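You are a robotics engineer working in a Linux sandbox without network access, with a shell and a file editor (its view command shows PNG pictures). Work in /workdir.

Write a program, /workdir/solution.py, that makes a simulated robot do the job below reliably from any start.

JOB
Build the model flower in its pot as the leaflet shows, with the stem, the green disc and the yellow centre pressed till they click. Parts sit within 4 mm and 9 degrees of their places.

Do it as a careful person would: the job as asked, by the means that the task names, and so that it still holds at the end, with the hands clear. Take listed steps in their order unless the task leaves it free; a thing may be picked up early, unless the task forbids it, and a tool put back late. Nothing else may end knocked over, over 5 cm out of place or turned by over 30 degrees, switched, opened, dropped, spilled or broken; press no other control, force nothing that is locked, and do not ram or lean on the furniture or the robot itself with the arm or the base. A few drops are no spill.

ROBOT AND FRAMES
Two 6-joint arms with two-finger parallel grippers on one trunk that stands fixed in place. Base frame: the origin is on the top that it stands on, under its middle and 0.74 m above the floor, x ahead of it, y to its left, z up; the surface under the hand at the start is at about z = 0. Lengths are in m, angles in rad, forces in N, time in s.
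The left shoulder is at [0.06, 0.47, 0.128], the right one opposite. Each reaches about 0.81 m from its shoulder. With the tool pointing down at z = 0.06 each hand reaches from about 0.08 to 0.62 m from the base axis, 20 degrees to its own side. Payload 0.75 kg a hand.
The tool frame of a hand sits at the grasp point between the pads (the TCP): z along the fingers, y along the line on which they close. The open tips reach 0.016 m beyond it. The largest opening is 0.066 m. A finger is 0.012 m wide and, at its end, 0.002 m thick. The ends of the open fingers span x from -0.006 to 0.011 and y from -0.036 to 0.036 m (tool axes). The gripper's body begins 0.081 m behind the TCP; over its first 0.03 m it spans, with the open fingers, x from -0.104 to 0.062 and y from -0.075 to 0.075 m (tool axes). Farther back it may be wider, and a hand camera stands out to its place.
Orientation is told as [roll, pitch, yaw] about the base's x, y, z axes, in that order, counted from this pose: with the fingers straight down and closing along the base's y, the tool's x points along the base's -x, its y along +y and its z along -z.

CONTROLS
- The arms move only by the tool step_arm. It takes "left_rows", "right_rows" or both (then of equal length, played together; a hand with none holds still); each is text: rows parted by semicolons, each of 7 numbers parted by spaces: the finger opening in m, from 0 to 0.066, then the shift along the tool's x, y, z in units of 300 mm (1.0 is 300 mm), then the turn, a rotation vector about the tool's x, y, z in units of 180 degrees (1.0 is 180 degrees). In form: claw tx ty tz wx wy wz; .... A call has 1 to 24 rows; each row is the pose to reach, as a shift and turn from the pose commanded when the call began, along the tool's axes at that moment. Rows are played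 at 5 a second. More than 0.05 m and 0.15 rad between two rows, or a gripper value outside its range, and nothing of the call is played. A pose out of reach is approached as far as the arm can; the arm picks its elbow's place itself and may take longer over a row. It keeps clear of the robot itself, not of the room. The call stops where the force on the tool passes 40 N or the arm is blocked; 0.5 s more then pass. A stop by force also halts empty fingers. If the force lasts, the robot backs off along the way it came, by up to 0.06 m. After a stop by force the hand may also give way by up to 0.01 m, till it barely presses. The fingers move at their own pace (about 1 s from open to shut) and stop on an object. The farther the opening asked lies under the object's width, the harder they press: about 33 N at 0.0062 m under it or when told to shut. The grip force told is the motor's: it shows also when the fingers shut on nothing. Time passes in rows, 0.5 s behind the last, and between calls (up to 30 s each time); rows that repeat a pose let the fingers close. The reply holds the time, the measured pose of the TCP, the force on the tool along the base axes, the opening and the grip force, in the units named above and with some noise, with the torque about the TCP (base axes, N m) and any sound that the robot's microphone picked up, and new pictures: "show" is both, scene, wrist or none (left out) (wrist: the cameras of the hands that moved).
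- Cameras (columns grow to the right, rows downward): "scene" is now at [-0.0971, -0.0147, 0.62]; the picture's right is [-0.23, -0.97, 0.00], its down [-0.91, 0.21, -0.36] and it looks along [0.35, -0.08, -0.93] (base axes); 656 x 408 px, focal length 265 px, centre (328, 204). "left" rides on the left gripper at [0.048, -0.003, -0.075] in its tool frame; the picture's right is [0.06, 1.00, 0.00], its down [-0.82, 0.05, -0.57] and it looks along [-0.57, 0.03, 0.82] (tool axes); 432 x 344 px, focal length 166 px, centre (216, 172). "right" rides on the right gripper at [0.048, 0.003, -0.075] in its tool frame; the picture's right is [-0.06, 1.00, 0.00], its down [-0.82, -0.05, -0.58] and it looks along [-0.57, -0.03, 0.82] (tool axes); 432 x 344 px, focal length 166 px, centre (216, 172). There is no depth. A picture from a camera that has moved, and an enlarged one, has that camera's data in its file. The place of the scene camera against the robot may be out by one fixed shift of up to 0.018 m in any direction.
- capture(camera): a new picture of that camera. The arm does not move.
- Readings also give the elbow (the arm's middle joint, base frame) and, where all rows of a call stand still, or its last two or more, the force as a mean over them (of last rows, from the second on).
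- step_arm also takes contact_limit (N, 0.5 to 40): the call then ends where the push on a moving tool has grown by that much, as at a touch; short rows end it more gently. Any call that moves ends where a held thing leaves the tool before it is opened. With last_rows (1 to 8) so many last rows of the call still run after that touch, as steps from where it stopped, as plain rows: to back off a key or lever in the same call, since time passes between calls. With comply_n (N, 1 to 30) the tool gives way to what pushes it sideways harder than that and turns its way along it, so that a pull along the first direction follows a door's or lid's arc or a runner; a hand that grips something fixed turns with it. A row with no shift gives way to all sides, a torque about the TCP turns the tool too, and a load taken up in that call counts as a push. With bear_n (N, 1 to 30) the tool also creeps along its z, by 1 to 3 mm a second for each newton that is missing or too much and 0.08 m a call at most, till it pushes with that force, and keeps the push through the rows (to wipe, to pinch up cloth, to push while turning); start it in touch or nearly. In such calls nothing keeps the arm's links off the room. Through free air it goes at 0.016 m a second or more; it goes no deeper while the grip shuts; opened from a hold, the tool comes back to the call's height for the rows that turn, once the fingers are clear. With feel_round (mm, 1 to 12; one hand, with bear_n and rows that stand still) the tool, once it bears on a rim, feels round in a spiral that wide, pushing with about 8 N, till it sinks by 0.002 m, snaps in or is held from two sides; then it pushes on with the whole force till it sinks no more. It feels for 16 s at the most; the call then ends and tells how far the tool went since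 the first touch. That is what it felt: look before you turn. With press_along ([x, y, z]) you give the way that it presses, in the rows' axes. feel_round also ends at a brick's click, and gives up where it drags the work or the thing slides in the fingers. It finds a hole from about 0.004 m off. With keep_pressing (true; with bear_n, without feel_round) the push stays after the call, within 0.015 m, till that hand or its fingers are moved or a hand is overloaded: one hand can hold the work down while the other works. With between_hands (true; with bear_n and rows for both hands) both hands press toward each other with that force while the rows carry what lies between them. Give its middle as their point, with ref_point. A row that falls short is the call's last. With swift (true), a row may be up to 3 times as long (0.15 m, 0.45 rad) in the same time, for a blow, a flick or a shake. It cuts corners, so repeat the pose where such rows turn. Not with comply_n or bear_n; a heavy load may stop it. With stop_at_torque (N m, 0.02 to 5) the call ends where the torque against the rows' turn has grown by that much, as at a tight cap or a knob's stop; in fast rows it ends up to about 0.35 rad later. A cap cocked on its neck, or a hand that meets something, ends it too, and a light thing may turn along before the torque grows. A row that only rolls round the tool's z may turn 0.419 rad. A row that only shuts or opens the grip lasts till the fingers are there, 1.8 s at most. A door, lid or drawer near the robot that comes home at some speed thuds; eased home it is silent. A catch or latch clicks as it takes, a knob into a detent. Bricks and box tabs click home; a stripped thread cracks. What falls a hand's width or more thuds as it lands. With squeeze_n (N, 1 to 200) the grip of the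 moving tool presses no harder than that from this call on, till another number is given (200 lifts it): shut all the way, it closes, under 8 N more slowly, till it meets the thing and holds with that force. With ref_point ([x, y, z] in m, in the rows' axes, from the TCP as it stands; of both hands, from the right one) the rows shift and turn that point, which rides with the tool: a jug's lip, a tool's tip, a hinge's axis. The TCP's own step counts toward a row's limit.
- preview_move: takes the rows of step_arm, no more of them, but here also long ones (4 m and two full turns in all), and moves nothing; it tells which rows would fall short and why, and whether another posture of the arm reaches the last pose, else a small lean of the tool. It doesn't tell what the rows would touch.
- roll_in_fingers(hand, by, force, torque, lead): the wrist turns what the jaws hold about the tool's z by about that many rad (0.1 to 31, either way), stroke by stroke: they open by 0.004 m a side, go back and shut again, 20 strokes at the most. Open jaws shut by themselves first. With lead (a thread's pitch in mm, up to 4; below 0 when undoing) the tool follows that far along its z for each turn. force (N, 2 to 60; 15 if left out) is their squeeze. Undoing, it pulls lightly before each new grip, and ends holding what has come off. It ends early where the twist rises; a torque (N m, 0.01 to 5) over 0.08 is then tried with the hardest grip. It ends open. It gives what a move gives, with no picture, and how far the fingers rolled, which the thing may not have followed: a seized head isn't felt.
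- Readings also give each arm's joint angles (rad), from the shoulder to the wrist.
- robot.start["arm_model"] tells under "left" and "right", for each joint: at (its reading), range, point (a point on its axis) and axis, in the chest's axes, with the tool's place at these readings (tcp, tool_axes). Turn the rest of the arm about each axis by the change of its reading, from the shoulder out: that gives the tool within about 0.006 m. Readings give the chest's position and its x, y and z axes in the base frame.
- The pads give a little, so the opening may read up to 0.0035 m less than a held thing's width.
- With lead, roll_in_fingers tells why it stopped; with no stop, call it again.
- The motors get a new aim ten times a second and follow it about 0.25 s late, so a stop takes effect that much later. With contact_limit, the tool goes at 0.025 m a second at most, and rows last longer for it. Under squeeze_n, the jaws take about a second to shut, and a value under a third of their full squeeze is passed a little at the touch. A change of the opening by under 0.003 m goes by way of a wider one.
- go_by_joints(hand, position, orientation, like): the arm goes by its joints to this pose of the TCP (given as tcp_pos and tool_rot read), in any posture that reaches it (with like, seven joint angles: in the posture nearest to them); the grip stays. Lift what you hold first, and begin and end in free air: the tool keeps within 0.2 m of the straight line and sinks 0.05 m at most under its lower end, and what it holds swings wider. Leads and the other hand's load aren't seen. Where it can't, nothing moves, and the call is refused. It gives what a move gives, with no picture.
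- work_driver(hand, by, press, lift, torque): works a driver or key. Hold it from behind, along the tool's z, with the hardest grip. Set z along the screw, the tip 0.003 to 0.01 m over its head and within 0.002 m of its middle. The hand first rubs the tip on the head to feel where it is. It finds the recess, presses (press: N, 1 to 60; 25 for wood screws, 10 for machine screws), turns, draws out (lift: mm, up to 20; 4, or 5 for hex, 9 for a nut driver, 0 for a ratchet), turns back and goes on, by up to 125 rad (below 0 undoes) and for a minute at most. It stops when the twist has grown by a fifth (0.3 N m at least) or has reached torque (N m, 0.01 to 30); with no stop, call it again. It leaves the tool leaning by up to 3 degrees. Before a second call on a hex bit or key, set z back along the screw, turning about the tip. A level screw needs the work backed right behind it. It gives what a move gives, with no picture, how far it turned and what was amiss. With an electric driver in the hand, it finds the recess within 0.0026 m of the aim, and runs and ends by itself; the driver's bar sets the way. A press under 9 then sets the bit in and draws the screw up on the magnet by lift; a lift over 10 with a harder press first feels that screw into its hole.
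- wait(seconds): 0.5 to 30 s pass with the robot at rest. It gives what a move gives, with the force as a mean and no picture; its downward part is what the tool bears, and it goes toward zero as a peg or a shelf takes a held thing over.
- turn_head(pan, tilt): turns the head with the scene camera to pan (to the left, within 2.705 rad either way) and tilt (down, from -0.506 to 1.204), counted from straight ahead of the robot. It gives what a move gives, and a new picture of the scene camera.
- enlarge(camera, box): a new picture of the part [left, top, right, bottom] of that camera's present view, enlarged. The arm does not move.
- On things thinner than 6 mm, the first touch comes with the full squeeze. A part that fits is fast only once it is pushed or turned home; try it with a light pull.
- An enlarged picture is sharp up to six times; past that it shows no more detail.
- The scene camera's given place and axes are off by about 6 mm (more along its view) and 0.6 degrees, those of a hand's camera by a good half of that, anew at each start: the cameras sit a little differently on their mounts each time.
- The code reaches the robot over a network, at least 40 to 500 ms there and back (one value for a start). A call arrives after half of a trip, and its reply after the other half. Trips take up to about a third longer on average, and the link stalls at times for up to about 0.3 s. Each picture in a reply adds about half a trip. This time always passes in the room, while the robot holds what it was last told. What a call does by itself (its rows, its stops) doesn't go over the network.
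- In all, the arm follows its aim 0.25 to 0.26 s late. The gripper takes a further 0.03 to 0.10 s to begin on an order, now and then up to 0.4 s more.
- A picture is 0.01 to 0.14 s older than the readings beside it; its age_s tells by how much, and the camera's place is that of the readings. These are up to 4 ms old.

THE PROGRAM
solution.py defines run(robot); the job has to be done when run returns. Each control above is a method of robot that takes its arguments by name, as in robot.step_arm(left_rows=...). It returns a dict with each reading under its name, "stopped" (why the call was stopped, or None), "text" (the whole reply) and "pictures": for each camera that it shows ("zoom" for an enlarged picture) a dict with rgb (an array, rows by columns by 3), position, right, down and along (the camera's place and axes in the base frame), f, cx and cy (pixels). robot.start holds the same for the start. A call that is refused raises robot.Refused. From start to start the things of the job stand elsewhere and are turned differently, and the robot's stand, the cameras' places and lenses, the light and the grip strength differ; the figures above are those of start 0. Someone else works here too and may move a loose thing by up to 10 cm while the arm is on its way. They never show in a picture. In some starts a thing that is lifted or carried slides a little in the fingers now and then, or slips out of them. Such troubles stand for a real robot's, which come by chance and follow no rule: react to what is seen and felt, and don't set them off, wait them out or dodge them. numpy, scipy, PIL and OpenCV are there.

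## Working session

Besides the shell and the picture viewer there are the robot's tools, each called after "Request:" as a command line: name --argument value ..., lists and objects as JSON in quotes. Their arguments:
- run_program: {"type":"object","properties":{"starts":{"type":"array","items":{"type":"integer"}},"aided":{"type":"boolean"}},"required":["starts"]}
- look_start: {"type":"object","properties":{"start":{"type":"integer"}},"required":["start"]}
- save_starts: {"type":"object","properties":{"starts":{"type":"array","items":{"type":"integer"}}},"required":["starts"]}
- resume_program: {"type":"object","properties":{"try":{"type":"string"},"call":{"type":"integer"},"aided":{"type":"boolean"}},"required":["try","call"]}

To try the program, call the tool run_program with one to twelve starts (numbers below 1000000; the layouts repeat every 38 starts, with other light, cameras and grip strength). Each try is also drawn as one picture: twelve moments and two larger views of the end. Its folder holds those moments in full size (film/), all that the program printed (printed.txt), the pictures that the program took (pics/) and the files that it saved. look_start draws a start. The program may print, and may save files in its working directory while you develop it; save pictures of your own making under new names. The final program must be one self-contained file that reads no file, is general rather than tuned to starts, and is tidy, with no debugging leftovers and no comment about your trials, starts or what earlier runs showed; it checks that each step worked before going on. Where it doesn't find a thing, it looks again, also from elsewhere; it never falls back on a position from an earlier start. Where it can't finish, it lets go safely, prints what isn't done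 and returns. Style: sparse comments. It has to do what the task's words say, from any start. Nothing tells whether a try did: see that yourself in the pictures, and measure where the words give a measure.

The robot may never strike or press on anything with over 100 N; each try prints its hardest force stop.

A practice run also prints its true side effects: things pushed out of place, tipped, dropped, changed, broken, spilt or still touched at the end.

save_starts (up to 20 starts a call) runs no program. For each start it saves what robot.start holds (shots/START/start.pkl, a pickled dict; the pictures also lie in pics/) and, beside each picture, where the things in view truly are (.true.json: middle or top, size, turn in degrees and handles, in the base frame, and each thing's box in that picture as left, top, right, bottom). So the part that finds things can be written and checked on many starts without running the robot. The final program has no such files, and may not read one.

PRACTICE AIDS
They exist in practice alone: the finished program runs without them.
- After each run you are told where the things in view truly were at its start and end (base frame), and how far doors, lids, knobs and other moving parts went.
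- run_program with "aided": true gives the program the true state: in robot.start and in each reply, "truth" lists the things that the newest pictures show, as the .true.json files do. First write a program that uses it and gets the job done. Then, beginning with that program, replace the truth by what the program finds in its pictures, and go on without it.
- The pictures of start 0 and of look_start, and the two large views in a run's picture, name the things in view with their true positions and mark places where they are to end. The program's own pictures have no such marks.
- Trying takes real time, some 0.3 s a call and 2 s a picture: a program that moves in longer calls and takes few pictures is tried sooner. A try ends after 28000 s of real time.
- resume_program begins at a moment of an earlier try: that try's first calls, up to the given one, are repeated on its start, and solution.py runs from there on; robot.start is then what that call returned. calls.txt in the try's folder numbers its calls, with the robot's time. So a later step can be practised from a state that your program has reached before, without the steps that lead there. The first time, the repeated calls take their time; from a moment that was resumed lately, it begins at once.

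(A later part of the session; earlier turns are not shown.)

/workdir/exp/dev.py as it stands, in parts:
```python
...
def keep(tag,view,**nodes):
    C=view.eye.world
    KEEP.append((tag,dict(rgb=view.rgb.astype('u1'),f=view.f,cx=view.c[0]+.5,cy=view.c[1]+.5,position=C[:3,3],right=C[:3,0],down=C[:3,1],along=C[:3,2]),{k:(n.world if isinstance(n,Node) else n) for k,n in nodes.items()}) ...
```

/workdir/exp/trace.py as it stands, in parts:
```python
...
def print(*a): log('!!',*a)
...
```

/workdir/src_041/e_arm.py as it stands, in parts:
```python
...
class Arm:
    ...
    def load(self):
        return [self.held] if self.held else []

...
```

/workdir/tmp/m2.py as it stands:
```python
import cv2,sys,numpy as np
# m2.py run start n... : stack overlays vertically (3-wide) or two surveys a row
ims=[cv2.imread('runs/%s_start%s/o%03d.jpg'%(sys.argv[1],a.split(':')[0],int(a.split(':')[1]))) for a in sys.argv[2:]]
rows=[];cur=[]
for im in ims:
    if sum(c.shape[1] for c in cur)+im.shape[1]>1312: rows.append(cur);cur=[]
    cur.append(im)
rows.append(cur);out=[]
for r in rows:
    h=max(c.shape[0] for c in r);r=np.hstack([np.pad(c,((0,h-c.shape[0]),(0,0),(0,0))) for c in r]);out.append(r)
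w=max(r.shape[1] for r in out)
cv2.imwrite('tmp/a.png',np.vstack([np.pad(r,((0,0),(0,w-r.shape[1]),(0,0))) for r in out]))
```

Request:
run_program --starts '[3095,3101,3102,3105,3106,3107,3109,3111,3112,3113,3114,3115]' --aided true

```text
start 3095: the program ran to its end; ended at 1413 s after 833 calls; force stops 0; side effects: none; picture: runs/042_start3095/film.png
truly, at the start (base frame, m): weighted flower pot middle [0.309, -0.072, 0.033], turned -19.0 degrees; model petal middle [0.222, 0.296, 0.005], turned 3.0 degrees; model petal middle [0.179, 0.19, 0.003], turned -90.0 degrees; model petal middle [0.426, 0.255, 0.009], turned 50.0 degrees; model petal middle [0.312, 0.102, 0.009], turned 24.0 degrees; model petal middle [0.129, -0.316, 0.003], turned -31.0 degrees; model petal middle [0.444, -0.306, 0.007], turned 179.0 degrees; model petal middle [0.353, -0.323, 0.009], turned 167.0 degrees; model petal middle [0.276, -0.397, 0.009], turned 2.0 degrees; model leaf middle [0.389, 0.182, 0.011], turned -167.0 degrees; model leaf middle [0.424, -0.207, 0.012], turned -5.0 degrees; model stem middle [0.39, 0.115, 0.075], turned -90.0 degrees; slotted blossom disc middle [0.426, -0.111, 0.019], turned -94.0 degrees; yellow flower centre middle [0.441, -0.003, 0.011], turned -114.0 degrees; stem parts board middle [0.33, 0.175, 0.012], turned -90.0 degrees; blossom parts board middle [0.338, -0.297, 0.012], turned -88.0 degrees
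truly, at the end (base frame, m): weighted flower pot middle [0.309, -0.071, 0.033], turned -19.0 degrees; model petal middle [0.26, -0.055, 0.2], turned 162.0 degrees; model petal middle [0.293, -0.12, 0.2], turned -108.0 degrees; model petal middle [0.286, -0.025, 0.2], turned 117.0 degrees; model petal middle [0.332, -0.117, 0.2], turned -63.0 degrees; model petal middle [0.355, -0.047, 0.2], turned 27.0 degrees; model petal middle [0.325, -0.022, 0.2], turned 72.0 degrees; model petal middle [0.263, -0.095, 0.2], turned -153.0 degrees; model petal middle [0.358, -0.087, 0.2], turned -18.0 degrees; model leaf middle [0.368, -0.092, 0.091], turned -19.0 degrees; model leaf middle [0.25, -0.051, 0.091], turned 161.0 degrees; model stem middle [0.309, -0.071, 0.117], turned -107.0 degrees; slotted blossom disc middle [0.309, -0.071, 0.19], turned 162.0 degrees; yellow flower centre middle [0.309, -0.071, 0.211], turned -98.0 degrees; blossom parts board middle [0.338, -0.297, 0.012], turned -88.0 degrees; stem parts board middle [0.33, 0.175, 0.012], turned -90.0 degrees
 1409 !! The flower is built.

start 3101: the program ran to its end; ended at 1019 s after 774 calls; force stops 0; side effects: none; picture: runs/042_start3101/film.png
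truly, at the start (base frame, m): weighted flower pot middle [0.314, 0.017, 0.033], turned -47.0 degrees; model petal middle [0.281, 0.396, 0.006], turned 95.0 degrees; model petal middle [0.539, 0.408, 0.003], turned 78.0 degrees; model petal middle [0.181, 0.374, 0.003], turned -81.0 degrees; model petal middle [0.251, 0.161, 0.011], turned 178.0 degrees; model petal middle [0.444, 0.052, 0.003], turned 88.0 degrees; model petal middle [0.208, -0.091, 0.006], turned -149.0 degrees; model petal middle [0.079, -0.093, 0.003], turned 75.0 degrees; model petal middle [0.183, -0.333, 0.003], turned 89.0 degrees; model leaf middle [0.072, 0.259, 0.005], turned -150.0 degrees; model leaf middle [0.411, -0.254, 0.012], turned 72.0 degrees; model stem middle [0.41, 0.206, 0.075], turned -90.0 degrees; slotted blossom disc middle [0.419, -0.137, 0.025], turned -91.0 degrees; yellow flower centre middle [0.428, 0.294, 0.017], turned 138.0 degrees; stem parts board middle [0.349, 0.266, 0.012], turned -90.0 degrees; blossom parts board middle [0.342, -0.202, 0.012], turned -91.0 degrees
truly, at the end (base frame, m): weighted flower pot middle [0.314, 0.017, 0.033], turned -47.0 degrees; model petal middle [0.366, 0.015, 0.2], turned -2.0 degrees; model petal middle [0.313, -0.034, 0.2], turned -92.0 degrees; model petal middle [0.316, 0.069, 0.2], turned 88.0 degrees; model petal middle [0.263, 0.02, 0.2], turned 178.0 degrees; model petal middle [0.279, 0.055, 0.2], turned 133.0 degrees; model petal middle [0.349, -0.021, 0.2], turned -47.0 degrees; model petal middle [0.352, 0.052, 0.2], turned 43.0 degrees; model petal middle [0.277, -0.018, 0.2], turned -137.0 degrees; model leaf middle [0.272, 0.063, 0.091], turned 133.0 degrees; model leaf middle [0.357, -0.029, 0.091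], turned -47.0 degrees; model stem middle [0.314, 0.017, 0.117], turned -49.0 degrees; slotted blossom disc middle [0.314, 0.017, 0.19], turned -137.0 degrees; yellow flower centre middle [0.314, 0.017, 0.211], turned 126.0 degrees; stem parts board middle [0.349, 0.266, 0.012], turned -90.0 degrees; blossom parts board middle [0.342, -0.202, 0.012], turned -91.0 degrees
 1017 !! The flower is built.

start 3102: the program ran to its end; ended at 1132 s after 846 calls; force stops 0; side effects: none; picture: runs/042_start3102/film.png
truly, at the start (base frame, m): weighted flower pot middle [0.342, 0.071, 0.033], turned -41.0 degrees; model petal middle [0.147, 0.287, 0.003], turned 87.0 degrees; model petal middle [0.235, 0.07, 0.003], turned -108.0 degrees; model petal middle [0.383, 0.281, 0.009], turned -147.0 degrees; model petal middle [0.283, 0.225, 0.009], turned -36.0 degrees; model petal middle [0.266, -0.145, 0.009], turned 152.0 degrees; model petal middle [0.291, -0.05, 0.003], turned -16.0 degrees; model petal middle [0.056, -0.244, 0.003], turned -6.0 degrees; model petal middle [0.349, -0.224, 0.009], turned 160.0 degrees; model leaf middle [0.446, 0.391, 0.006], turned -166.0 degrees; model leaf middle [0.092, 0.015, 0.005], turned 90.0 degrees; model stem middle [0.39, 0.215, 0.075], turned -90.0 degrees; slotted blossom disc middle [0.377, -0.134, 0.025], turned -172.0 degrees; yellow flower centre middle [0.339, 0.453, 0.011], turned 50.0 degrees; stem parts board middle [0.33, 0.275, 0.012], turned -90.0 degrees; blossom parts board middle [0.33, -0.195, 0.012], turned -90.0 degrees
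truly, at the end (base frame, m): weighted flower pot middle [0.342, 0.071, 0.033], turned -41.0 degrees; model petal middle [0.394, 0.074, 0.2], turned 4.0 degrees; model petal middle [0.304, 0.105, 0.2], turned 139.0 degrees; model petal middle [0.345, 0.019, 0.2], turned -86.0 degrees; model petal middle [0.291, 0.068, 0.2], turned -176.0 degrees; model petal middle [0.376, 0.109, 0.2], turned 49.0 degrees; model petal middle [0.381, 0.037, 0.2], turned -41.0 degrees; model petal middle [0.308, 0.032, 0.2], turned -132.0 degrees; model petal middle [0.338, 0.122, 0.2], turned 94.0 degrees; model leaf middle [0.389, 0.03, 0.091], turned -41.0 degrees; model leaf middle [0.294, 0.112, 0.091], turned 139.0 degrees; model stem middle [0.342, 0.071, 0.117], turned -40.0 degrees; slotted blossom disc middle [0.342, 0.071, 0.19], turned 139.0 degrees; yellow flower centre middle [0.342, 0.071, 0.211], turned 11.0 degrees; stem parts board middle [0.33, 0.275, 0.012], turned -90.0 degrees; blossom parts board middle [0.33, -0.195, 0.012], turned -90.0 degrees
 1131 !! The flower is built.

start 3105: the program ran to its end; ended at 1351 s after 937 calls; force stops 0; side effects: none; picture: runs/042_start3105/film.png
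truly, at the start (base frame, m): weighted flower pot middle [0.312, -0.063, 0.033], turned -82.0 degrees; model petal middle [0.335, 0.103, 0.009], turned -5.0 degrees; model petal middle [0.215, 0.37, 0.003], turned 127.0 degrees; model petal middle [0.459, 0.349, 0.003], turned 91.0 degrees; model petal middle [0.322, 0.044, 0.008], turned 89.0 degrees; model petal middle [0.445, -0.096, 0.003], turned 11.0 degrees; model petal middle [0.297, -0.187, 0.006], turned 91.0 degrees; model petal middle [0.37, -0.298, 0.009], turned -159.0 degrees; model petal middle [0.444, -0.167, 0.003], turned -59.0 degrees; model leaf middle [0.5, 0.22, 0.008], turned -20.0 degrees; model leaf middle [0.453, -0.425, 0.005], turned -94.0 degrees; model stem middle [0.402, 0.107, 0.075], turned -92.0 degrees; slotted blossom disc middle [0.257, -0.443, 0.019], turned 88.0 degrees; yellow flower centre middle [0.315, 0.365, 0.011], turned 73.0 degrees; stem parts board middle [0.344, 0.169, 0.012], turned -92.0 degrees; blossom parts board middle [0.318, -0.315, 0.012], turned -98.0 degrees
truly, at the end (base frame, m): weighted flower pot middle [0.313, -0.063, 0.033], turned -81.0 degrees; model petal middle [0.322, -0.114, 0.2], turned -80.0 degrees; model petal middle [0.355, -0.093, 0.2], turned -35.0 degrees; model petal middle [0.304, -0.012, 0.2], turned 100.0 degrees; model petal middle [0.271, -0.033, 0.2], turned 145.0 degrees; model petal middle [0.262, -0.071, 0.2], turned -170.0 degrees; model petal middle [0.364, -0.054, 0.2], turned 10.0 degrees; model petal middle [0.342, -0.021, 0.2], turned 55.0 degrees; model petal middle [0.283, -0.105, 0.2], turned -125.0 degrees; model leaf middle [0.303, -0.001, 0.091], turned 99.0 degrees; model leaf middle [0.323, -0.125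, 0.091], turned -81.0 degrees; model stem middle [0.313, -0.063, 0.117], turned -81.0 degrees; slotted blossom disc middle [0.313, -0.063, 0.19], turned 100.0 degrees; yellow flower centre middle [0.313, -0.063, 0.211], turned 176.0 degrees; blossom parts board middle [0.326, -0.304, 0.012], turned -93.0 degrees
 1350 !! The flower is built.

start 3106: the program ran to its end; ended at 1021 s after 738 calls; force stops 0; side effects: none; picture: runs/042_start3106/film.png
truly, at the start (base frame, m): weighted flower pot middle [0.379, -0.022, 0.033], turned -86.0 degrees; model petal middle [0.462, 0.083, 0.007], turned -68.0 degrees; model petal middle [0.523, 0.261, 0.003], turned 85.0 degrees; model petal middle [0.086, 0.087, 0.003], turned 132.0 degrees; model petal middle [0.274, 0.062, 0.013], turned -1.0 degrees; model petal middle [0.22, -0.199, 0.008], turned 27.0 degrees; model petal middle [0.419, -0.312, 0.009], turned -13.0 degrees; model petal middle [0.163, -0.32, 0.003], turned 112.0 degrees; model petal middle [0.346, -0.247, 0.009], turned 78.0 degrees; model leaf middle [0.192, -0.022, 0.005], turned -148.0 degrees; model leaf middle [0.466, -0.418, 0.008], turned -58.0 degrees; model stem middle [0.39, 0.115, 0.075], turned -90.0 degrees; slotted blossom disc middle [0.445, -0.24, 0.025], turned 23.0 degrees; yellow flower centre middle [0.188, 0.351, 0.011], turned -19.0 degrees; blossom parts board middle [0.33, -0.295, 0.012], turned -90.0 degrees; stem parts board middle [0.33, 0.175, 0.012], turned -90.0 degrees
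truly, at the end (base frame, m): weighted flower pot middle [0.379, -0.022, 0.033], turned -86.0 degrees; model petal middle [0.417, -0.056, 0.2], turned -41.0 degrees; model petal middle [0.34, 0.012, 0.2], turned 139.0 degrees; model petal middle [0.43, -0.018, 0.2], turned 4.0 degrees; model petal middle [0.383, -0.073, 0.2], turned -86.0 degrees; model petal middle [0.413, 0.017, 0.2], turned 49.0 degrees; model petal middle [0.327, -0.026, 0.2], turned -176.0 degrees; model petal middle [0.345, -0.061, 0.2], turned -131.0 degrees; model petal middle [0.375, 0.03, 0.2], turned 94.0 degrees; model leaf middle [0.375, 0.041, 0.091], turned 94.0 degrees; model leaf middle [0.383, -0.084, 0.091], turned -86.0 degrees; model stem middle [0.379, -0.022, 0.117], turned -86.0 degrees; slotted blossom disc middle [0.379, -0.022, 0.19], turned 94.0 degrees; yellow flower centre middle [0.379, -0.022, 0.211], turned -135.0 degrees; blossom parts board middle [0.33, -0.295, 0.012], turned -90.0 degrees; stem parts board middle [0.33, 0.175, 0.012], turned -90.0 degrees
 1019 !! The flower is built.

start 3107: the program ran to its end; ended at 1286 s after 843 calls; force stops 0; side effects: none; picture: runs/042_start3107/film.png
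truly, at the start (base frame, m): weighted flower pot middle [0.283, -0.085, 0.033], turned -171.0 degrees; model petal middle [0.345, 0.312, 0.003], turned -175.0 degrees; model petal middle [0.16, 0.3, 0.003], turned -83.0 degrees; model petal middle [0.125, 0.107, 0.003], turned 76.0 degrees; model petal middle [0.318, 0.027, 0.003], turned 179.0 degrees; model petal middle [0.441, -0.256, 0.007], turned -51.0 degrees; model petal middle [0.422, -0.098, 0.003], turned -59.0 degrees; model petal middle [0.331, -0.322, 0.009], turned -162.0 degrees; model petal middle [0.184, -0.35, 0.006], turned -164.0 degrees; model leaf middle [0.481, 0.252, 0.008], turned -8.0 degrees; model leaf middle [0.184, -0.271, 0.009], turned -178.0 degrees; model stem middle [0.386, 0.103, 0.075], turned -87.0 degrees; slotted blossom disc middle [0.293, -0.419, 0.026], turned -89.0 degrees; yellow flower centre middle [0.404, 0.191, 0.017], turned 15.0 degrees; blossom parts board middle [0.317, -0.318, 0.012], turned -80.0 degrees; stem parts board middle [0.323, 0.16, 0.012], turned -87.0 degrees
truly, at the end (base frame, m): weighted flower pot middle [0.283, -0.085, 0.033], turned -171.0 degrees; model petal middle [0.325, -0.115, 0.2], turned -36.0 degrees; model petal middle [0.275, -0.034, 0.2], turned 99.0 degrees; model petal middle [0.314, -0.043, 0.2], turned 54.0 degrees; model petal middle [0.291, -0.136, 0.2], turned -81.0 degrees; model petal middle [0.334, -0.076, 0.2], turned 9.0 degrees; model petal middle [0.253, -0.127, 0.2], turned -126.0 degrees; model petal middle [0.232, -0.093, 0.2], turned -171.0 degrees; model petal middle [0.241, -0.055, 0.2], turned 144.0 degrees; model leaf middle [0.345, -0.075, 0.091], turned 9.0 degrees; model leaf middle [0.221, -0.095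, 0.091], turned -171.0 degrees; model stem middle [0.283, -0.085, 0.117], turned -169.0 degrees; slotted blossom disc middle [0.283, -0.085, 0.19], turned 9.0 degrees; yellow flower centre middle [0.283, -0.085, 0.211], turned 86.0 degrees; blossom parts board middle [0.316, -0.318, 0.012], turned -80.0 degrees
 1284 !! The flower is built.

start 3109: the program ran to its end; ended at 1114 s after 810 calls; force stops 0; side effects: none; picture: runs/042_start3109/film.png
truly, at the start (base frame, m): weighted flower pot middle [0.277, -0.087, 0.033], turned 159.0 degrees; model petal middle [0.415, 0.372, 0.003], turned 142.0 degrees; model petal middle [0.4, -0.093, 0.003], turned -93.0 degrees; model petal middle [0.307, 0.388, 0.003], turned -10.0 degrees; model petal middle [0.407, 0.035, 0.006], turned -136.0 degrees; model petal middle [0.081, -0.146, 0.003], turned 124.0 degrees; model petal middle [0.4, -0.325, 0.009], turned 7.0 degrees; model petal middle [0.477, -0.377, 0.006], turned 56.0 degrees; model petal middle [0.297, -0.341, 0.009], turned 5.0 degrees; model leaf middle [0.319, 0.226, 0.015], turned 171.0 degrees; model leaf middle [0.447, -0.107, 0.005], turned -92.0 degrees; model stem middle [0.376, 0.102, 0.075], turned -90.0 degrees; slotted blossom disc middle [0.384, -0.223, 0.025], turned 99.0 degrees; yellow flower centre middle [0.241, 0.035, 0.013], turned -57.0 degrees; stem parts board middle [0.316, 0.163, 0.012], turned -90.0 degrees; blossom parts board middle [0.342, -0.307, 0.012], turned -94.0 degrees
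truly, at the end (base frame, m): weighted flower pot middle [0.277, -0.087, 0.033], turned 159.0 degrees; model petal middle [0.256, -0.04, 0.2], turned 114.0 degrees; model petal middle [0.258, -0.135, 0.2], turned -111.0 degrees; model petal middle [0.297, -0.134, 0.2], turned -66.0 degrees; model petal middle [0.325, -0.105, 0.2], turned -21.0 degrees; model petal middle [0.324, -0.066, 0.2], turned 24.0 degrees; model petal middle [0.228, -0.069, 0.2], turned 159.0 degrees; model petal middle [0.23, -0.108, 0.2], turned -156.0 degrees; model petal middle [0.295, -0.039, 0.2], turned 69.0 degrees; model leaf middle [0.335, -0.109, 0.091], turned -21.0 degrees; model leaf middle [0.218, -0.064, 0.091], turned 159.0 degrees; model stem middle [0.277, -0.087, 0.117], turned -22.0 degrees; slotted blossom disc middle [0.277, -0.087, 0.19], turned 159.0 degrees; yellow flower centre middle [0.277, -0.087, 0.211], turned -4.0 degrees; blossom parts board middle [0.342, -0.307, 0.012], turned -94.0 degrees
 1112 !! The flower is built.

start 3111: the program ran to its end; ended at 937 s after 777 calls; force stops 0; side effects: none; picture: runs/042_start3111/film.png
truly, at the start (base frame, m): weighted flower pot middle [0.293, -0.08, 0.033], turned -87.0 degrees; model petal middle [0.139, 0.097, 0.003], turned 28.0 degrees; model petal middle [0.382, 0.173, 0.009], turned -93.0 degrees; model petal middle [0.599, 0.157, 0.003], turned 126.0 degrees; model petal middle [0.224, 0.032, 0.008], turned 86.0 degrees; model petal middle [0.372, -0.446, 0.003], turned -169.0 degrees; model petal middle [0.419, -0.066, 0.003], turned 104.0 degrees; model petal middle [0.414, -0.152, 0.003], turned -13.0 degrees; model petal middle [0.187, -0.35, 0.006], turned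 -135.0 degrees; model leaf middle [0.561, 0.317, 0.005], turned 7.0 degrees; model leaf middle [0.391, -0.345, 0.011], turned -96.0 degrees; model stem middle [0.39, 0.115, 0.075], turned -90.0 degrees; slotted blossom disc middle [0.138, -0.187, 0.019], turned 67.0 degrees; yellow flower centre middle [0.194, 0.354, 0.011], turned 57.0 degrees; stem parts board middle [0.33, 0.175, 0.012], turned -90.0 degrees; model flower leaflet middle [0.577, -0.105, 0.133], turned -89.0 degrees
truly, at the end (base frame, m): weighted flower pot middle [0.293, -0.08, 0.033], turned -87.0 degrees; model petal middle [0.328, -0.042, 0.2], turned 48.0 degrees; model petal middle [0.296, -0.132, 0.2], turned -87.0 degrees; model petal middle [0.255, -0.045, 0.2], turned 138.0 degrees; model petal middle [0.291, -0.028, 0.2], turned 93.0 degrees; model petal middle [0.242, -0.082, 0.2], turned -177.0 degrees; model petal middle [0.345, -0.077, 0.2], turned 3.0 degrees; model petal middle [0.259, -0.119, 0.2], turned -132.0 degrees; model petal middle [0.332, -0.115, 0.2], turned -42.0 degrees; model leaf middle [0.29, -0.017, 0.091], turned 93.0 degrees; model leaf middle [0.297, -0.143, 0.091], turned -87.0 degrees; model stem middle [0.293, -0.08, 0.117], turned -89.0 degrees; slotted blossom disc middle [0.293, -0.08, 0.19], turned 93.0 degrees; yellow flower centre middle [0.293, -0.08, 0.211], turned 150.0 degrees; blossom parts board middle [0.33, -0.295, 0.012], turned -90.0 degrees; stem parts board middle [0.33, 0.175, 0.012], turned -90.0 degrees
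  935 !! The flower is built.

start 3112: the program ran to its end; ended at 1306 s after 806 calls; force stops 0; side effects: none; picture: runs/042_start3112/film.png
truly, at the start (base frame, m): weighted flower pot middle [0.314, -0.051, 0.033], turned 88.0 degrees; model petal middle [0.156, 0.196, 0.003], turned 22.0 degrees; model petal middle [0.313, 0.2, 0.009], turned -21.0 degrees; model petal middle [0.266, 0.271, 0.009], turned 10.0 degrees; model petal middle [0.449, 0.011, 0.003], turned -103.0 degrees; model petal middle [0.329, -0.501, 0.003], turned 33.0 degrees; model petal middle [0.457, -0.327, 0.009], turned -34.0 degrees; model petal middle [0.312, -0.152, 0.003], turned -5.0 degrees; model petal middle [0.225, -0.44, 0.008], turned 98.0 degrees; model leaf middle [0.407, 0.327, 0.008], turned 89.0 degrees; model leaf middle [0.098, -0.176, 0.005], turned -97.0 degrees; model stem middle [0.39, 0.115, 0.075], turned -90.0 degrees; slotted blossom disc middle [0.291, -0.246, 0.025], turned 2.0 degrees; yellow flower centre middle [0.425, 0.209, 0.017], turned -133.0 degrees; stem parts board middle [0.33, 0.175, 0.012], turned -90.0 degrees; blossom parts board middle [0.33, -0.295, 0.012], turned -90.0 degrees
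truly, at the end (base frame, m): weighted flower pot middle [0.314, -0.051, 0.033], turned 88.0 degrees; model petal middle [0.279, -0.012, 0.2], turned 132.0 degrees; model petal middle [0.348, -0.089, 0.2], turned -48.0 degrees; model petal middle [0.317, 0.001, 0.2], turned 87.0 degrees; model petal middle [0.311, -0.102, 0.2], turned -93.0 degrees; model petal middle [0.262, -0.048, 0.2], turned 176.0 degrees; model petal middle [0.275, -0.085, 0.2], turned -138.0 degrees; model petal middle [0.365, -0.054, 0.2], turned -3.0 degrees; model petal middle [0.352, -0.017, 0.2], turned 42.0 degrees; model leaf middle [0.316, 0.012, 0.091], turned 88.0 degrees; model leaf middle [0.311, -0.114, 0.091], turned -92.0 degrees; model stem middle [0.314, -0.051, 0.117], turned -92.0 degrees; slotted blossom disc middle [0.314, -0.051, 0.19], turned -3.0 degrees; yellow flower centre middle [0.314, -0.051, 0.211], turned -22.0 degrees; blossom parts board middle [0.33, -0.295, 0.012], turned -90.0 degrees; stem parts board middle [0.329, 0.175, 0.012], turned -90.0 degrees
 1303 !! The flower is built.

start 3113: the program ran to its end; ended at 1335 s after 862 calls; force stops 0; side effects: none; picture: runs/042_start3113/film.png
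truly, at the start (base frame, m): weighted flower pot middle [0.245, -0.02, 0.033], turned -136.0 degrees; model petal middle [0.305, 0.35, 0.006], turned 96.0 degrees; model petal middle [0.237, 0.195, 0.009], turned -82.0 degrees; model petal middle [0.417, 0.323, 0.007], turned 91.0 degrees; model petal middle [0.356, 0.215, 0.009], turned -150.0 degrees; model petal middle [0.237, -0.442, 0.003], turned -53.0 degrees; model petal middle [0.055, -0.148, 0.003], turned 99.0 degrees; model petal middle [0.125, -0.309, 0.008], turned -136.0 degrees; model petal middle [0.344, -0.371, 0.005], turned 170.0 degrees; model leaf middle [0.214, 0.301, 0.011], turned 59.0 degrees; model leaf middle [0.406, -0.257, 0.01], turned 115.0 degrees; model stem middle [0.344, 0.155, 0.075], turned -83.0 degrees; slotted blossom disc middle [0.298, -0.226, 0.025], turned -134.0 degrees; yellow flower centre middle [0.375, 0.028, 0.011], turned -108.0 degrees; model flower leaflet middle [0.545, -0.048, 0.133], turned -93.0 degrees; blossom parts board middle [0.28, -0.245, 0.012], turned -90.0 degrees
truly, at the end (base frame, m): weighted flower pot middle [0.244, -0.02, 0.033], turned -136.0 degrees; model petal middle [0.279, -0.057, 0.2], turned -47.0 degrees; model petal middle [0.243, -0.071, 0.2], turned -92.0 degrees; model petal middle [0.193, -0.018, 0.2], turned 178.0 degrees; model petal middle [0.209, 0.019, 0.2], turned 133.0 degrees; model petal middle [0.207, -0.055, 0.2], turned -137.0 degrees; model petal middle [0.246, 0.032, 0.2], turned 88.0 degrees; model petal middle [0.281, 0.016, 0.2], turned 44.0 degrees; model petal middle [0.296, -0.021, 0.2], turned -2.0 degrees; model leaf middle [0.199, -0.063, 0.091], turned -136.0 degrees; model leaf middle [0.289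, 0.024, 0.091], turned 44.0 degrees; model stem middle [0.244, -0.02, 0.117], turned 43.0 degrees; slotted blossom disc middle [0.244, -0.02, 0.19], turned -137.0 degrees; yellow flower centre middle [0.244, -0.02, 0.211], turned -33.0 degrees; blossom parts board middle [0.276, -0.244, 0.012], turned -90.0 degrees; stem parts board middle [0.277, 0.209, 0.012], turned -82.0 degrees
 1332 !! The flower is built.

start 3114: the program ran to its end; ended at 1011 s after 767 calls; force stops 0; side effects: none; picture: runs/042_start3114/film.png
truly, at the start (base frame, m): weighted flower pot middle [0.299, 0.02, 0.033], turned 53.0 degrees; model petal middle [0.114, 0.125, 0.003], turned -23.0 degrees; model petal middle [0.346, 0.128, 0.003], turned 17.0 degrees; model petal middle [0.219, 0.434, 0.003], turned 39.0 degrees; model petal middle [0.262, 0.121, 0.003], turned -178.0 degrees; model petal middle [0.161, -0.105, 0.006], turned -149.0 degrees; model petal middle [0.214, -0.388, 0.003], turned -75.0 degrees; model petal middle [0.217, -0.221, 0.012], turned 95.0 degrees; model petal middle [0.402, -0.383, 0.003], turned 69.0 degrees; model leaf middle [0.299, 0.256, 0.02], turned 147.0 degrees; model leaf middle [0.333, -0.24, 0.015], turned 75.0 degrees; model stem middle [0.39, 0.215, 0.075], turned -90.0 degrees; slotted blossom disc middle [0.391, -0.125, 0.025], turned -155.0 degrees; yellow flower centre middle [0.136, 0.31, 0.011], turned 140.0 degrees; stem parts board middle [0.33, 0.275, 0.012], turned -90.0 degrees; blossom parts board middle [0.303, -0.186, 0.012], turned -89.0 degrees
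truly, at the end (base frame, m): weighted flower pot middle [0.299, 0.02, 0.033], turned 54.0 degrees; model petal middle [0.34, -0.011, 0.2], turned -36.0 degrees; model petal middle [0.306, -0.031, 0.2], turned -81.0 degrees; model petal middle [0.257, 0.051, 0.2], turned 144.0 degrees; model petal middle [0.291, 0.071, 0.2], turned 99.0 degrees; model petal middle [0.268, -0.022, 0.2], turned -126.0 degrees; model petal middle [0.35, 0.028, 0.2], turned 9.0 degrees; model petal middle [0.248, 0.012, 0.2], turned -171.0 degrees; model petal middle [0.329, 0.061, 0.2], turned 54.0 degrees; model leaf middle [0.336, 0.07, 0.091], turned 54.0 degrees; model leaf middle [0.261, -0.031, 0.091], turned -126.0 degrees; model stem middle [0.299, 0.02, 0.117], turned 53.0 degrees; slotted blossom disc middle [0.299, 0.02, 0.19], turned -126.0 degrees; yellow flower centre middle [0.299, 0.02, 0.211], turned -15.0 degrees; stem parts board middle [0.33, 0.275, 0.012], turned -90.0 degrees; blossom parts board middle [0.303, -0.186, 0.012], turned -89.0 degrees
 1010 !! The flower is built.

start 3115: the program ran to its end; ended at 1077 s after 729 calls; force stops 0; side effects: none; picture: runs/042_start3115/film.png
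truly, at the start (base frame, m): weighted flower pot middle [0.23, 0.008, 0.033], turned -80.0 degrees; model petal middle [0.027, 0.161, 0.003], turned -42.0 degrees; model petal middle [0.385, 0.084, 0.003], turned 4.0 degrees; model petal middle [0.352, 0.394, 0.003], turned -81.0 degrees; model petal middle [0.246, 0.223, 0.009], turned 144.0 degrees; model petal middle [0.326, 0.007, 0.003], turned -104.0 degrees; model petal middle [0.366, -0.415, 0.003], turned 11.0 degrees; model petal middle [0.077, -0.164, 0.003], turned 107.0 degrees; model petal middle [0.25, -0.432, 0.003], turned -5.0 degrees; model leaf middle [0.414, 0.235, 0.009], turned 76.0 degrees; model leaf middle [0.231, -0.065, 0.014], turned 8.0 degrees; model stem middle [0.34, 0.165, 0.075], turned -90.0 degrees; slotted blossom disc middle [0.319, -0.331, 0.025], turned -65.0 degrees; yellow flower centre middle [0.203, 0.397, 0.011], turned 174.0 degrees; blossom parts board middle [0.293, -0.238, 0.012], turned -90.0 degrees; model flower leaflet middle [0.541, 0.0, 0.133], turned -89.0 degrees
truly, at the end (base frame, m): weighted flower pot middle [0.23, 0.008, 0.033], turned -80.0 degrees; model petal middle [0.239, -0.043, 0.2], turned -80.0 degrees; model petal middle [0.2, -0.035, 0.2], turned -125.0 degrees; model petal middle [0.272, -0.022, 0.2], turned -35.0 degrees; model petal middle [0.188, 0.037, 0.2], turned 145.0 degrees; model petal middle [0.281, 0.016, 0.2], turned 10.0 degrees; model petal middle [0.179, -0.001, 0.2], turned -170.0 degrees; model petal middle [0.26, 0.05, 0.2], turned 55.0 degrees; model petal middle [0.221, 0.058, 0.2], turned 100.0 degrees; model leaf middle [0.241, -0.054, 0.091], turned -80.0 degrees; model leaf middle [0.219, 0.069, 0.091],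 turned 100.0 degrees; model stem middle [0.23, 0.008, 0.117], turned 101.0 degrees; slotted blossom disc middle [0.23, 0.008, 0.19], turned 10.0 degrees; yellow flower centre middle [0.23, 0.008, 0.211], turned -87.0 degrees; blossom parts board middle [0.293, -0.238, 0.012], turned -90.0 degrees; stem parts board middle [0.28, 0.225, 0.012], turned -90.0 degrees
 1075 !! The flower is built.
```

```bash
cd /workdir && cp -r src src_042 && python3 tools/sb.py 042; cat src/g_survey.py
```

```text
3095 real 1403 cpu 123 enter 13 peck 15 press 2 1409 The flower is built.
3101 real 1206 cpu 115 enter 13 peck 13 press 1 1017 The flower is built.
3102 real 1253 cpu 130 enter 13 peck 14 press 1 1131 The flower is built.
3105 real 1434 cpu 147 enter 13 peck 14 press 1 145 leaf slipped out. | 1350 The flower is built.
3106 real 1188 cpu 114 enter 13 peck 15 press 1 1019 The flower is built.
3107 real 1366 cpu 139 enter 13 peck 14 press 2 1284 The flower is built.
3109 real 1276 cpu 120 enter 13 peck 15 press 1 902 left arm stopped in row 9 (left hand): held thin | 1112 The flower is built.
3111 real 1142 cpu 109 enter 13 peck 13 press 1 935 The flower is built.
3112 real 1400 cpu 123 enter 13 peck 16 press 1 1219 centre is not where it was. | 1303 The flower is built.
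3113 real 1482 cpu 130 enter 13 peck 16 press 1 258 leaf is not where it was. | 1332 The flower is built.
3114 real 1212 cpu 119 enter 13 peck 13 press 0 1010 The flower is built.
3115 real 1236 cpu 110 enter 13 peck 13 press 0 1075 The flower is built.


# ---------------------------------------------------------------- finding things

LEVEL = slack([10, 10, 0.01], [0.01, 0.01, 4])


def lay(view, nodes, T, gains):
    """Slide the first node level from T to where the nodes cover the most gain; gives the gain and the pose."""
    nodes[0].put(T)
    masks = [view.holes(nodes) if tint == 'holes' else view.coloured([n for n in nodes if n.shape.tint == tint])
             for tint in gains]
    x, y, w, h = cv2.boundingRect(sum(masks))
    if not w:
        return 0.0, T
    total = sum(cv2.filter2D(gain, -1, mask[y:y + h, x:x + w].astype(np.float32), borderType=cv2.BORDER_CONSTANT)
                for gain, mask in zip(gains.values(), masks))
    _, best, _, at = cv2.minMaxLoc(total)
    middle = nodes[0].middle
    moved = view.on_plane(view.project(middle) + at - (x + w // 2, y + h // 2), middle[2])
    return best, pose(p=moved - middle) @ T


def lowest(T, shape):
    return apply(T, shape.points)[:, 2].min()


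def resting(shape, R, point):
    """The shape turned by R, lying on the point."""
    return pose(p=point - np.r_[apply(R, shape.middle)[:2], lowest(R, shape)]) @ R


def guesses(view, shape, point, blockers):
    """Rough poses, best first, of a part that shows as the patch of its colour nearest to the point."""
    node = Node(pose(p=point - shape.middle), shape=shape)
    view = view.shrunk(max(round(1.3 * MM * view.scale(node)), 1))
    known = 1 - view.mask(blockers)
    tint = view.tint(shape.tint) * known
    solid = cv2.morphologyEx((tint > 0.5).astype(np.uint8), cv2.MORPH_OPEN, np.ones((2, 2), np.uint8))
    labels = cv2.connectedComponents(grown(solid, 4))[1]
    v, u = np.nonzero(solid)
    if len(u) < 20:
        return []
    away = np.linalg.norm(np.c_[u, v] - view.project(point), axis=1) / view.scale(node)
    patch = labels == np.argmax(np.bincount(labels[v, u], np.exp(-(away / 0.025) ** 2)))
    gains = {shape.tint: ((tint * patch - 0.45) * known).astype(np.float32)}
    if shape.holes:
        gains['holes'] = view.hollows(15 * MM * view.scale(node)) * patch
    found = []
    for R in RESTS[shape]:
        tries = [lay(view, [node], resting(shape, turn(EZ, yaw * DEG) @ R, point), gains) for yaw in range(0, 360, 10)]
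        best = max(range(36), key=lambda k: tries[k][0])
        found += [tries[best], max((tries[best - k] for k in range(12, 25)), key=lambda t: t[0])]
    return sorted(found, key=lambda t: -t[0])


def coverage(view, node, blockers):
    """The share of a shape that is in view, and the share of that which has its colour."""
    P = apply(node.world, node.shape.dots)
    uv = view.project(P)
    shown = view.inside(uv) & ~hidden(view.eye.world[:3, 3], P, [b for b in blockers if b is not node], 2 * MM)
    if not shown.any():
        return 0.0, 0.0
    return shown.mean(), view.sample(grown(view.tint(node.shape.tint), 1), uv[None, shown]).mean()


def far_edge(top):
    """How far ahead the green table ends at the wall."""
    green = np.log(top.rgb + 6) @ [-1, 2, -1]
    level = np.percentile(green, 80)
    table = green > level - max((level - np.median(green[0])) / 2, 0.07)
    return GRID[0, np.argmin(np.cumsum(table.mean(1) - 0.25)), 0]


class Bench:
    """What stands where on the table."""

    def __init__(self, robot, arms):
        self.robot, self.arms = robot, arms
        self.mast = Node(shape=MAST)
        self.leaflet, self.pot = Node(upright((FAR, 0, 0), -np.pi / 2), shape=LEAFLET), Node(shape=POT)
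        self.boards = [Node(shape=shape) for shape in BOARDS]
        self.furnished, self.wall = False, FAR
        # Proud parts are those built ones that are not known to be right down in their seats.
        self.loose, self.built, self.proud = [], [], []
        picture = robot.turn_head(pan=0.0, tilt=1.04)['pictures']['scene']
        self.scene = View(picture, Node(camera_pose(picture)))
        for lens in [self.scene] + [arm.lens for arm in arms]:
            lens.white_things.append(self.leaflet)

    @property
    def things(self):
        return [self.mast, self.leaflet, self.pot] + self.boards + self.built + self.loose

    @property
    def blockers(self):
        return [node for node in self.things if node not in self.boards] + [n for a in self.arms for n in a.base]

    @property
    def limbs(self):
        return [node for arm in self.arms for node in arm.body + arm.load]

    def look(self, point, radius):
        return zoom(self.robot, 'scene', self.scene, point, radius)

    def overview(self):
        return View(self.robot.capture(camera='scene')['pictures']['scene'], self.scene.eye, self.scene)

    def calibrate(self):
        """Place the scene camera by the plates under the arms, then by the boards as well."""
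        pivot = Node(shift(0.1))
        self.scene.eye.attach(pivot)
        sights = [Sight(self.look(plate.middle * [1, 0.92, 0], 0.1), plate, [turret], 8 * MM)
                  for plate, turret in (arm.base for arm in self.arms)]
        given = {pivot: pivot.T}
        fit(sights, {pivot: slack(20, 0.4)}, (50, 35, 20, 10, 5, 3))
        sights += self.find_furniture(self.overview())
        fit(sights, {pivot: slack(20, 0.4), **dict.fromkeys(self.boards, LEVEL)}, prior=given)
        self.scene.eye.attach(None)

    def find_furniture(self, view):
        top = view.overhead()
        self.wall = far_edge(top)
        front = [self.mast] + self.limbs + [node for arm in self.arms for node in arm.base]
        for node, x, y in zip([self.leaflet] + self.boards, (self.wall - 0.12, 0.3, 0.3), (0, 0.22, -0.22)):
            gain = (top.tint(node.shape.tint) - 0.4) * (1 - top.mask(front)) * (GRID[0] < self.wall - 0.015)
            gain[np.abs(GRID[1] - y) > node.shape.high[0] + 0.2] = -0.4
            before, sight, fits = node.T, Sight(view, node, front), []
            found = max((lay(top, [node], upright((x, y, 0), yaw * DEG), {node.shape.tint: gain})
                         for yaw in range(-120, -59, 3)), key=lambda t: t[0])[1]
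            for T in (found, before) if self.furnished else (found,):
                node.put(T)
                fit([sight], {node: LEVEL}, (6, 4, 3))
                fits.append((sight.score(), node.T))
            node.T = max(fits, key=lambda f: f[0])[1]
            front = front + [node]
        self.furnished = True
        sights = [Sight(self.look(board.middle, 0.15), board, self.blockers + self.limbs) for board in self.boards]
        fit(sights, dict.fromkeys(self.boards, LEVEL))
        return sights

    def match_pot(self, view):
        sights = [Sight(view, node, self.blockers + self.limbs) for node in [self.pot] + self.built]
        fit(sights, {self.pot: LEVEL})
        holes = np.concatenate([[tally(sights, 2)] * 20] + [m for sight in sights for m in sight.matches(2)[1:]])
        return (tally(sights, 2) + holes.mean()) / 2, self.pot.T

    def find_pot(self, top):
        """Look for the pot where it was, then where the overhead view suggests; gives whether it was made out."""
        pot, group, before = self.pot, [self.pot] + self.built, self.pot.T
        stayed = self.match_pot(self.look(pot.middle + EZ * 0.05, 0.13))
        if stayed[0] > 0.65:
            return True
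        gain = top.tint('clay') - 0.25 * (1 - np.maximum(top.tint('green'), top.tint('pink')))
        gain *= (1 - top.mask([self.leaflet])) * (GRID[0] > 0) * (GRID[0] < self.wall) * (np.abs(GRID[1]) < 0.5)
        for _ in range(2):
            pot.T = lay(top, [pot], pot.T, {'clay': gain})[1]
        close = self.look(pot.middle + EZ * 0.05, 0.13)
        small = close.shrunk(2)
        gains = {node.shape.tint: small.tint(node.shape.tint) - 0.4 for node in group}
        gains['holes'] = 2 * small.hollows(15 * MM * small.scale(pot))
        pot.T = max([lay(small, group, T, gains) for T in [pot.T @ turn(EZ, a * DEG) for a in range(0, 360, 6)]],
                    key=lambda t: t[0])[1]
        moved = self.match_pot(close)
        match, T = moved if moved[0] > stayed[0] + 0.08 else stayed
        pot.T = T if match > 0.44 else before
        return match > 0.44

    def landing(self, view, uv):
        """Where the ray through a pixel first meets something, and what that is."""
        P = np.array([view.on_plane(uv, z) for z in np.arange(0.21, -MM, -2 * MM)])
        hits = [(np.argmax(inside), node) for node in self.boards + [self.pot] + self.built
                for inside in [node.shape.distance(apply(inv(node.world), P)) < MM] if inside.any()]
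        index, node = min(hits, key=lambda hit: hit[0], default=(-1, None))
        return P[index], node

    def settle(self, part, eye):
        """Move a part along the line of sight until it lies on what is under it."""
        P = apply(part.world, part.shape.dots)
        ray = eye.world[:3, 3] - part.middle
        under = [n for n in self.boards + [self.pot] + self.built
                 if norm(n.middle - part.middle) < n.shape.radius + part.shape.radius]

        def cost(d):
            air = min([P[:, 2].min() + d[2]] + [n.shape.distance(apply(inv(n.world), P + d)).min() for n in under])
            return abs(air) + 0.15 * abs(d[2])

        if not self.in_stand(part):
            part.put(pose(p=min((ray / ray[2] * z for z in np.arange(-25, 25, 0.5) * MM), key=cost)) @ part.world)

    def in_stand(self, part):
        return part.shape is STEM and gap(part.world, self.boards[0].world @ STEM_STAND)[0] < 0.006

    def missing(self, shape):
        held = [part for arm in self.arms for part in arm.load]
        return COUNTS[shape] - sum(part.shape is shape for part in self.loose + self.built + held)

    def seats(self, shape):
        """The places that are still free for parts of this shape."""
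        return [Node(T, base) for base in [self.pot] + self.built if base.shape is BASES[shape] for T in SEATS[shape]
                if not any(part.shape is shape and gap(part.T, T)[0] < 0.008 for part in self.built)]

    def discover(self, view, look, front):
        """Add the parts that show in the view and are not known yet."""
        for tint in ('green', 'pink', 'yellow'):
            spent = np.zeros((view.h, view.w), np.uint8)
            for _ in range(14):
                shapes = [shape for shape in COUNTS if shape.tint == tint and self.missing(shape) > 0]
                known = [n for n in self.blockers if n.shape.tint == tint] + front + [self.leaflet]
                left = (view.tint(tint) > 0.5) & (grown(view.mask(known) | view.coloured([self.pot]), 2) + spent == 0)
                count, labels, stats, middles = cv2.connectedComponentsWithStats(left.astype(np.uint8))
                if count < 2 or not shapes:
                    break
                best = 1 + np.argmax(stats[1:, cv2.CC_STAT_AREA])
                point, support = self.landing(view, middles[best])
                if stats[best, cv2.CC_STAT_AREA] * (norm(point - view.eye.world[:3, 3]) / view.f) ** 2 < 80 * MM ** 2:
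                    break
                blockers = [node for node in self.blockers if node is not support] + front
                if not (NEAR < point[0] < self.wall and abs(point[1]) < WIDE
                        and self.recognise(look(point, 0.085), shapes, point, blockers)):
                    spent |= labels == best

    def recognise(self, view, shapes, point, blockers):
        options = sorted(((gain, T, shape) for shape in shapes for gain, T in guesses(view, shape, point, blockers)),
                         key=lambda o: -o[0])
        fits = []
        for gain, T, shape in options[:6]:
            if gain > max(0.7 * options[0][0], 15):
                part = Node(T, shape=shape)
                sight = Sight(view, part, blockers)
                fit([sight], {part: freedom(part)}, (10, 6, 3))
                usual = abs(tilt_of(T) - tilt_of(RESTS[shape][0])) < 0.1
                fits.append((sight.score() + gain / options[0][0] + 0.1 * usual, part))
        if not fits:
            return False
        part = max(fits, key=lambda f: f[0])[1]
        if coverage(view, part, blockers)[1] < 0.6:
            return False
        self.settle(part, view.eye)
        self.loose.append(part)
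        return True

    def lies(self, part, view):
        shown, tinted = coverage(view, part, (self.things if self.in_stand(part) else self.blockers) + self.limbs)
        return shown < 0.25 or tinted > 0.8

    def rooted(self, part):
        """Whether a leaf's or petal's root is in its seat, as far as that shows."""
        root = apply(part.world, box(-2, 5, -3, 3, 3, 4) * MM)
        if hidden(self.scene.eye.world[:3, 3], root, [n for n in self.blockers + self.limbs if n is not part]).any():
            return True
        close = self.look(root[0], 0.05)
        return (close.sample(close.tint('green'), close.project(root)[None]).mean() > 0.4) == (part.shape is LEAF)

    def stands(self, part, view):
        """Whether a built part is still in; a blade may gleam white, so its root decides."""
        shown, tinted = coverage(view, part, self.blockers + self.limbs)
        return part.shape in CLICKING or shown < 0.25 or tinted > 0.5 or self.rooted(part)

    def reclaim(self, shape):
        """Take back parts that were given up for lost but stand in a seat."""
        for part in [Node(seat.T, seat.parent, shape) for seat in self.seats(shape)]:
            if self.missing(shape) > 0 and self.rooted(part):
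                sight = Sight(self.look(part.middle, 0.05), part, self.blockers + self.limbs)
                fit([sight], {part: slack(1, 4)})
                shown, tinted = coverage(sight.view, part, self.blockers + self.limbs)
                if shown > 0.4 and tinted > 0.6 and sight.score() > 0.55:
                    self.built.append(part)
                    self.proud.append(part)

    def survey(self, more_views):
        view = self.overview()
        self.find_furniture(view)
        if not any(map(self.find_pot, itertools.chain([view.overhead()], more_views))):
            raise Trouble('cannot find the pot')
        self.loose = [part for part in self.loose if self.lies(part, view)]
        self.built = [part for part in self.built if self.stands(part, view)]
        self.proud = [part for part in self.proud if part in self.built]
        for shape in (LEAF, PETAL):
            self.reclaim(shape)
        stem = Node(self.boards[0].world @ STEM_STAND, shape=STEM)
        if self.missing(STEM) and coverage(view, stem, self.things + self.limbs)[1] > 0.8:
            self.loose.append(stem)
        self.discover(view, self.look, self.limbs)

    def pin_down(self, part, scene, shots):
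        """Fix a part's pose from the scene view and the hand's later ones (view, fingers); gives how those match."""
        point = part.middle * [1, 1, 0] + EZ * lowest(part.world, part.shape)
        blockers = [node for node in self.blockers if node is not part]
        above = [node for node in blockers if node is not self.pot or point[2] < 0.05]
        starts = [part.world] + [T for _, T in guesses(shots[0][0], part.shape, point, shots[0][1])[:3]
                                 + guesses(scene, part.shape, point, above)[:4]]
        if self.in_stand(part):
            starts, blockers = starts[:1], blockers + self.boards
        elif part.shape is STEM:
            starts = [T @ turn(EZ, a * DEG) for T in starts[:4] for a in (0, 30, 60)]
        mounts = {view.eye.parent: view.eye.parent.T for view, _ in shots}
        sights = [Sight(scene, part, blockers)] + [Sight(v, part, blockers + f) for v, f in shots]
        middle, best = part.middle, (0, 0, part.world)
        for k, T in enumerate(starts):
            if any(gap(T, other)[1] < 0.2 for other in starts[:k]):
                continue
            part.put(pose(p=middle - apply(T, part.shape.middle)) @ T)
            part.T[:3, 3] += best_shifts(scene, [part], above, 0.02)[0]
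            for view, fingers in shots:
                view.eye.parent.put(mounts[view.eye.parent])
                view.eye.parent.T[:3, 3] -= best_shifts(view, [part], fingers, 0.035)[0]
            fit(sights, {part: freedom(part), **dict.fromkeys(mounts, slack(6, 2.5))}, (16, 10, 6, 4, 3))
            best = max(best, (tally(sights), tally(sights[1:]), part.world), key=lambda b: b[0])
        part.put(best[2])
        self.settle(part, scene.eye)
        return best[1]


def freedom(part):
    if part.shape is STEM and tilt_of(part.world) < 0.3:
        return slack([5, 5, 1], [1, 1, 5])
    return slack(6, 12)
```

```bash
cd /workdir && ls exp; grep -c "PRESS leaf" runs/04[12]_start*/log.txt | grep -v ":0"; python3 - <<'E'
import pickle,numpy as np
K=pickle.load(open('runs/042_start3105/keep.pkl','rb'))
last=None
for n,L in K:
    b=[np.round(T[:2,3]*1e3).astype(int).tolist()+[int(np.degrees(np.arctan2(T[1,0],T[0,0])))] for k,s,T in L if s in (2,3)]
    if last is None or np.abs(np.array(b)-last).max()>2: print(n,b)
    last=np.array(b)
E
python3 tools/lg.py 042 3105 0 420 | cut -c1-420
```

```text
base.py
base2.py
dev.py
e1.py
e2.py
e24.py
e3.py
e4.py
e5.py
e6.py
e7.py
e8.py
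e9.py
fault.py
fault2.py
trace.py
runs/042_start3095/log.txt:1
runs/042_start3107/log.txt:1
1 [[346, 170, -91], [320, -316, -97]]
21 [[346, 170, -91], [328, -304, -92]]Traceback (most recent call last):
  File "/workdir/tools/lg.py", line 23, in <module>
    if max(map(abs,n[0]))>2.5 or max(map(abs,n[1]))>6 or float(w[2])<.6: out.append('load%s(%s;%s)%s'%(w[0],v(n[0],0),v(n[1],0),w[2][1:]))
                                                         ~~~~~^^^^^^
ValueError: could not convert string to float: '0.00/0.80'
```

```bash
cd /workdir && sed -i 's/float(w\[2\])<.6/float(w[2][:4])<.6/' tools/lg.py; python3 tools/lg.py 042 3105 0 300 | cut -c1-520; awk '$1>=120 && $1<=150' runs/042_start3105/log.txt | cut -c1-200
```

```text
17 #1 b0 l13 pot(313,-64;98) pin#2 stem(402,107,25;0,0,-94).88 <pick l:middle/16:45- ins l:middle/16:45-> aim#7(0.4,-1.4,-0.6).81 g14.5 <ins l:middle/16:46-> w#9(2.0,1.5,40.2) w#10(-0.2,-0.5,18.5) pe5(-1.4,-0.2,5.2) w#11(-0.2,-0.5,3.2) heard: snap pe9(0.2,-0.2,-2.3) 
95 #12 b1 l12 pot(312,-64;98) pin#13 leaf(456,-384,14;-0,50,-93).85 <pick r:b34:-8+ ins r:b34:-8+> aim#17(-0.4,0.2,-0.8).89 g37.0 <ins r:b34:-8+> load#19(-1,-2,-1;-1,0,-0).00/0.80 w#20(1.7,3.6,35.9)? !! the leaf slipped out. 
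161 #21 b1 l12 pot(313,-64;98) pin#22 leaf(463,234,19;-0,53,-19).89 <pick l:r10:-60+ rest l:b34:7- ins l:b34:7-> aim#25(0,0.4,-0.5).89 g11.7 load#26(4,-0,-2;-1,0,0).84 <rest l:b34:7- ins l:b34:7-> load#27(5,0,-2;1,-2,-0).92 
215 #28 b1 l12 pot(313,-64;98) pin#29 leaf(134,208,13;1,50,-161).89 <pick l:b34:7- ins l:b34:7-> aim#33(0.3,0.3,0.1).86 g32.5 <ins l:b34:7-> w#35(1.8,-0.8,40.3) w#36(0,-0.5,18.7) pe5(4.4,-1.3,10.7) w#37(-0.6,-0.2,14.7) pe5(0.8,0.6,5.1) w#38(1.0,0.4,5.6) pe2(0.3,-0.5,1.0) w#39(0.1,-0.2,0.8) sits#40(0.8,-0.3,1.3;0,3,1)T 
297 #41 b2 l11 pot(314,-64;98)
  122   gripped 37.0
  124   #18 load 0.83 0.93 [-0.9 -1.9 -0.6] [-0.7  0.1 -0.3] op 36.7
  124 plan insert r:blade/34:-8+
  145   #19 load 0.00/0.80 0.00/0.52 0.00/0.90 [-0.9 -1.9 -0.6] [-0.7  0.1 -0.3] op 0.0
  145   #20 watch 0.00/0.80 0.00/0.52 0.00/0.90 [ 1.6  3.4 35.9] [ 0.7 -0.4 -0.1] tip[1.7 3.6] e[-4  0 -3][0 1 0] e[-1 -3 -1][1 0 0]
  145 !! Setback: the leaf slipped out.
```

```bash
cd /workdir && rm -f tmp/a.png; python3 tmp/m2.py 042 3105:13 3105:17 3105:18
```

```text
(no output)
```

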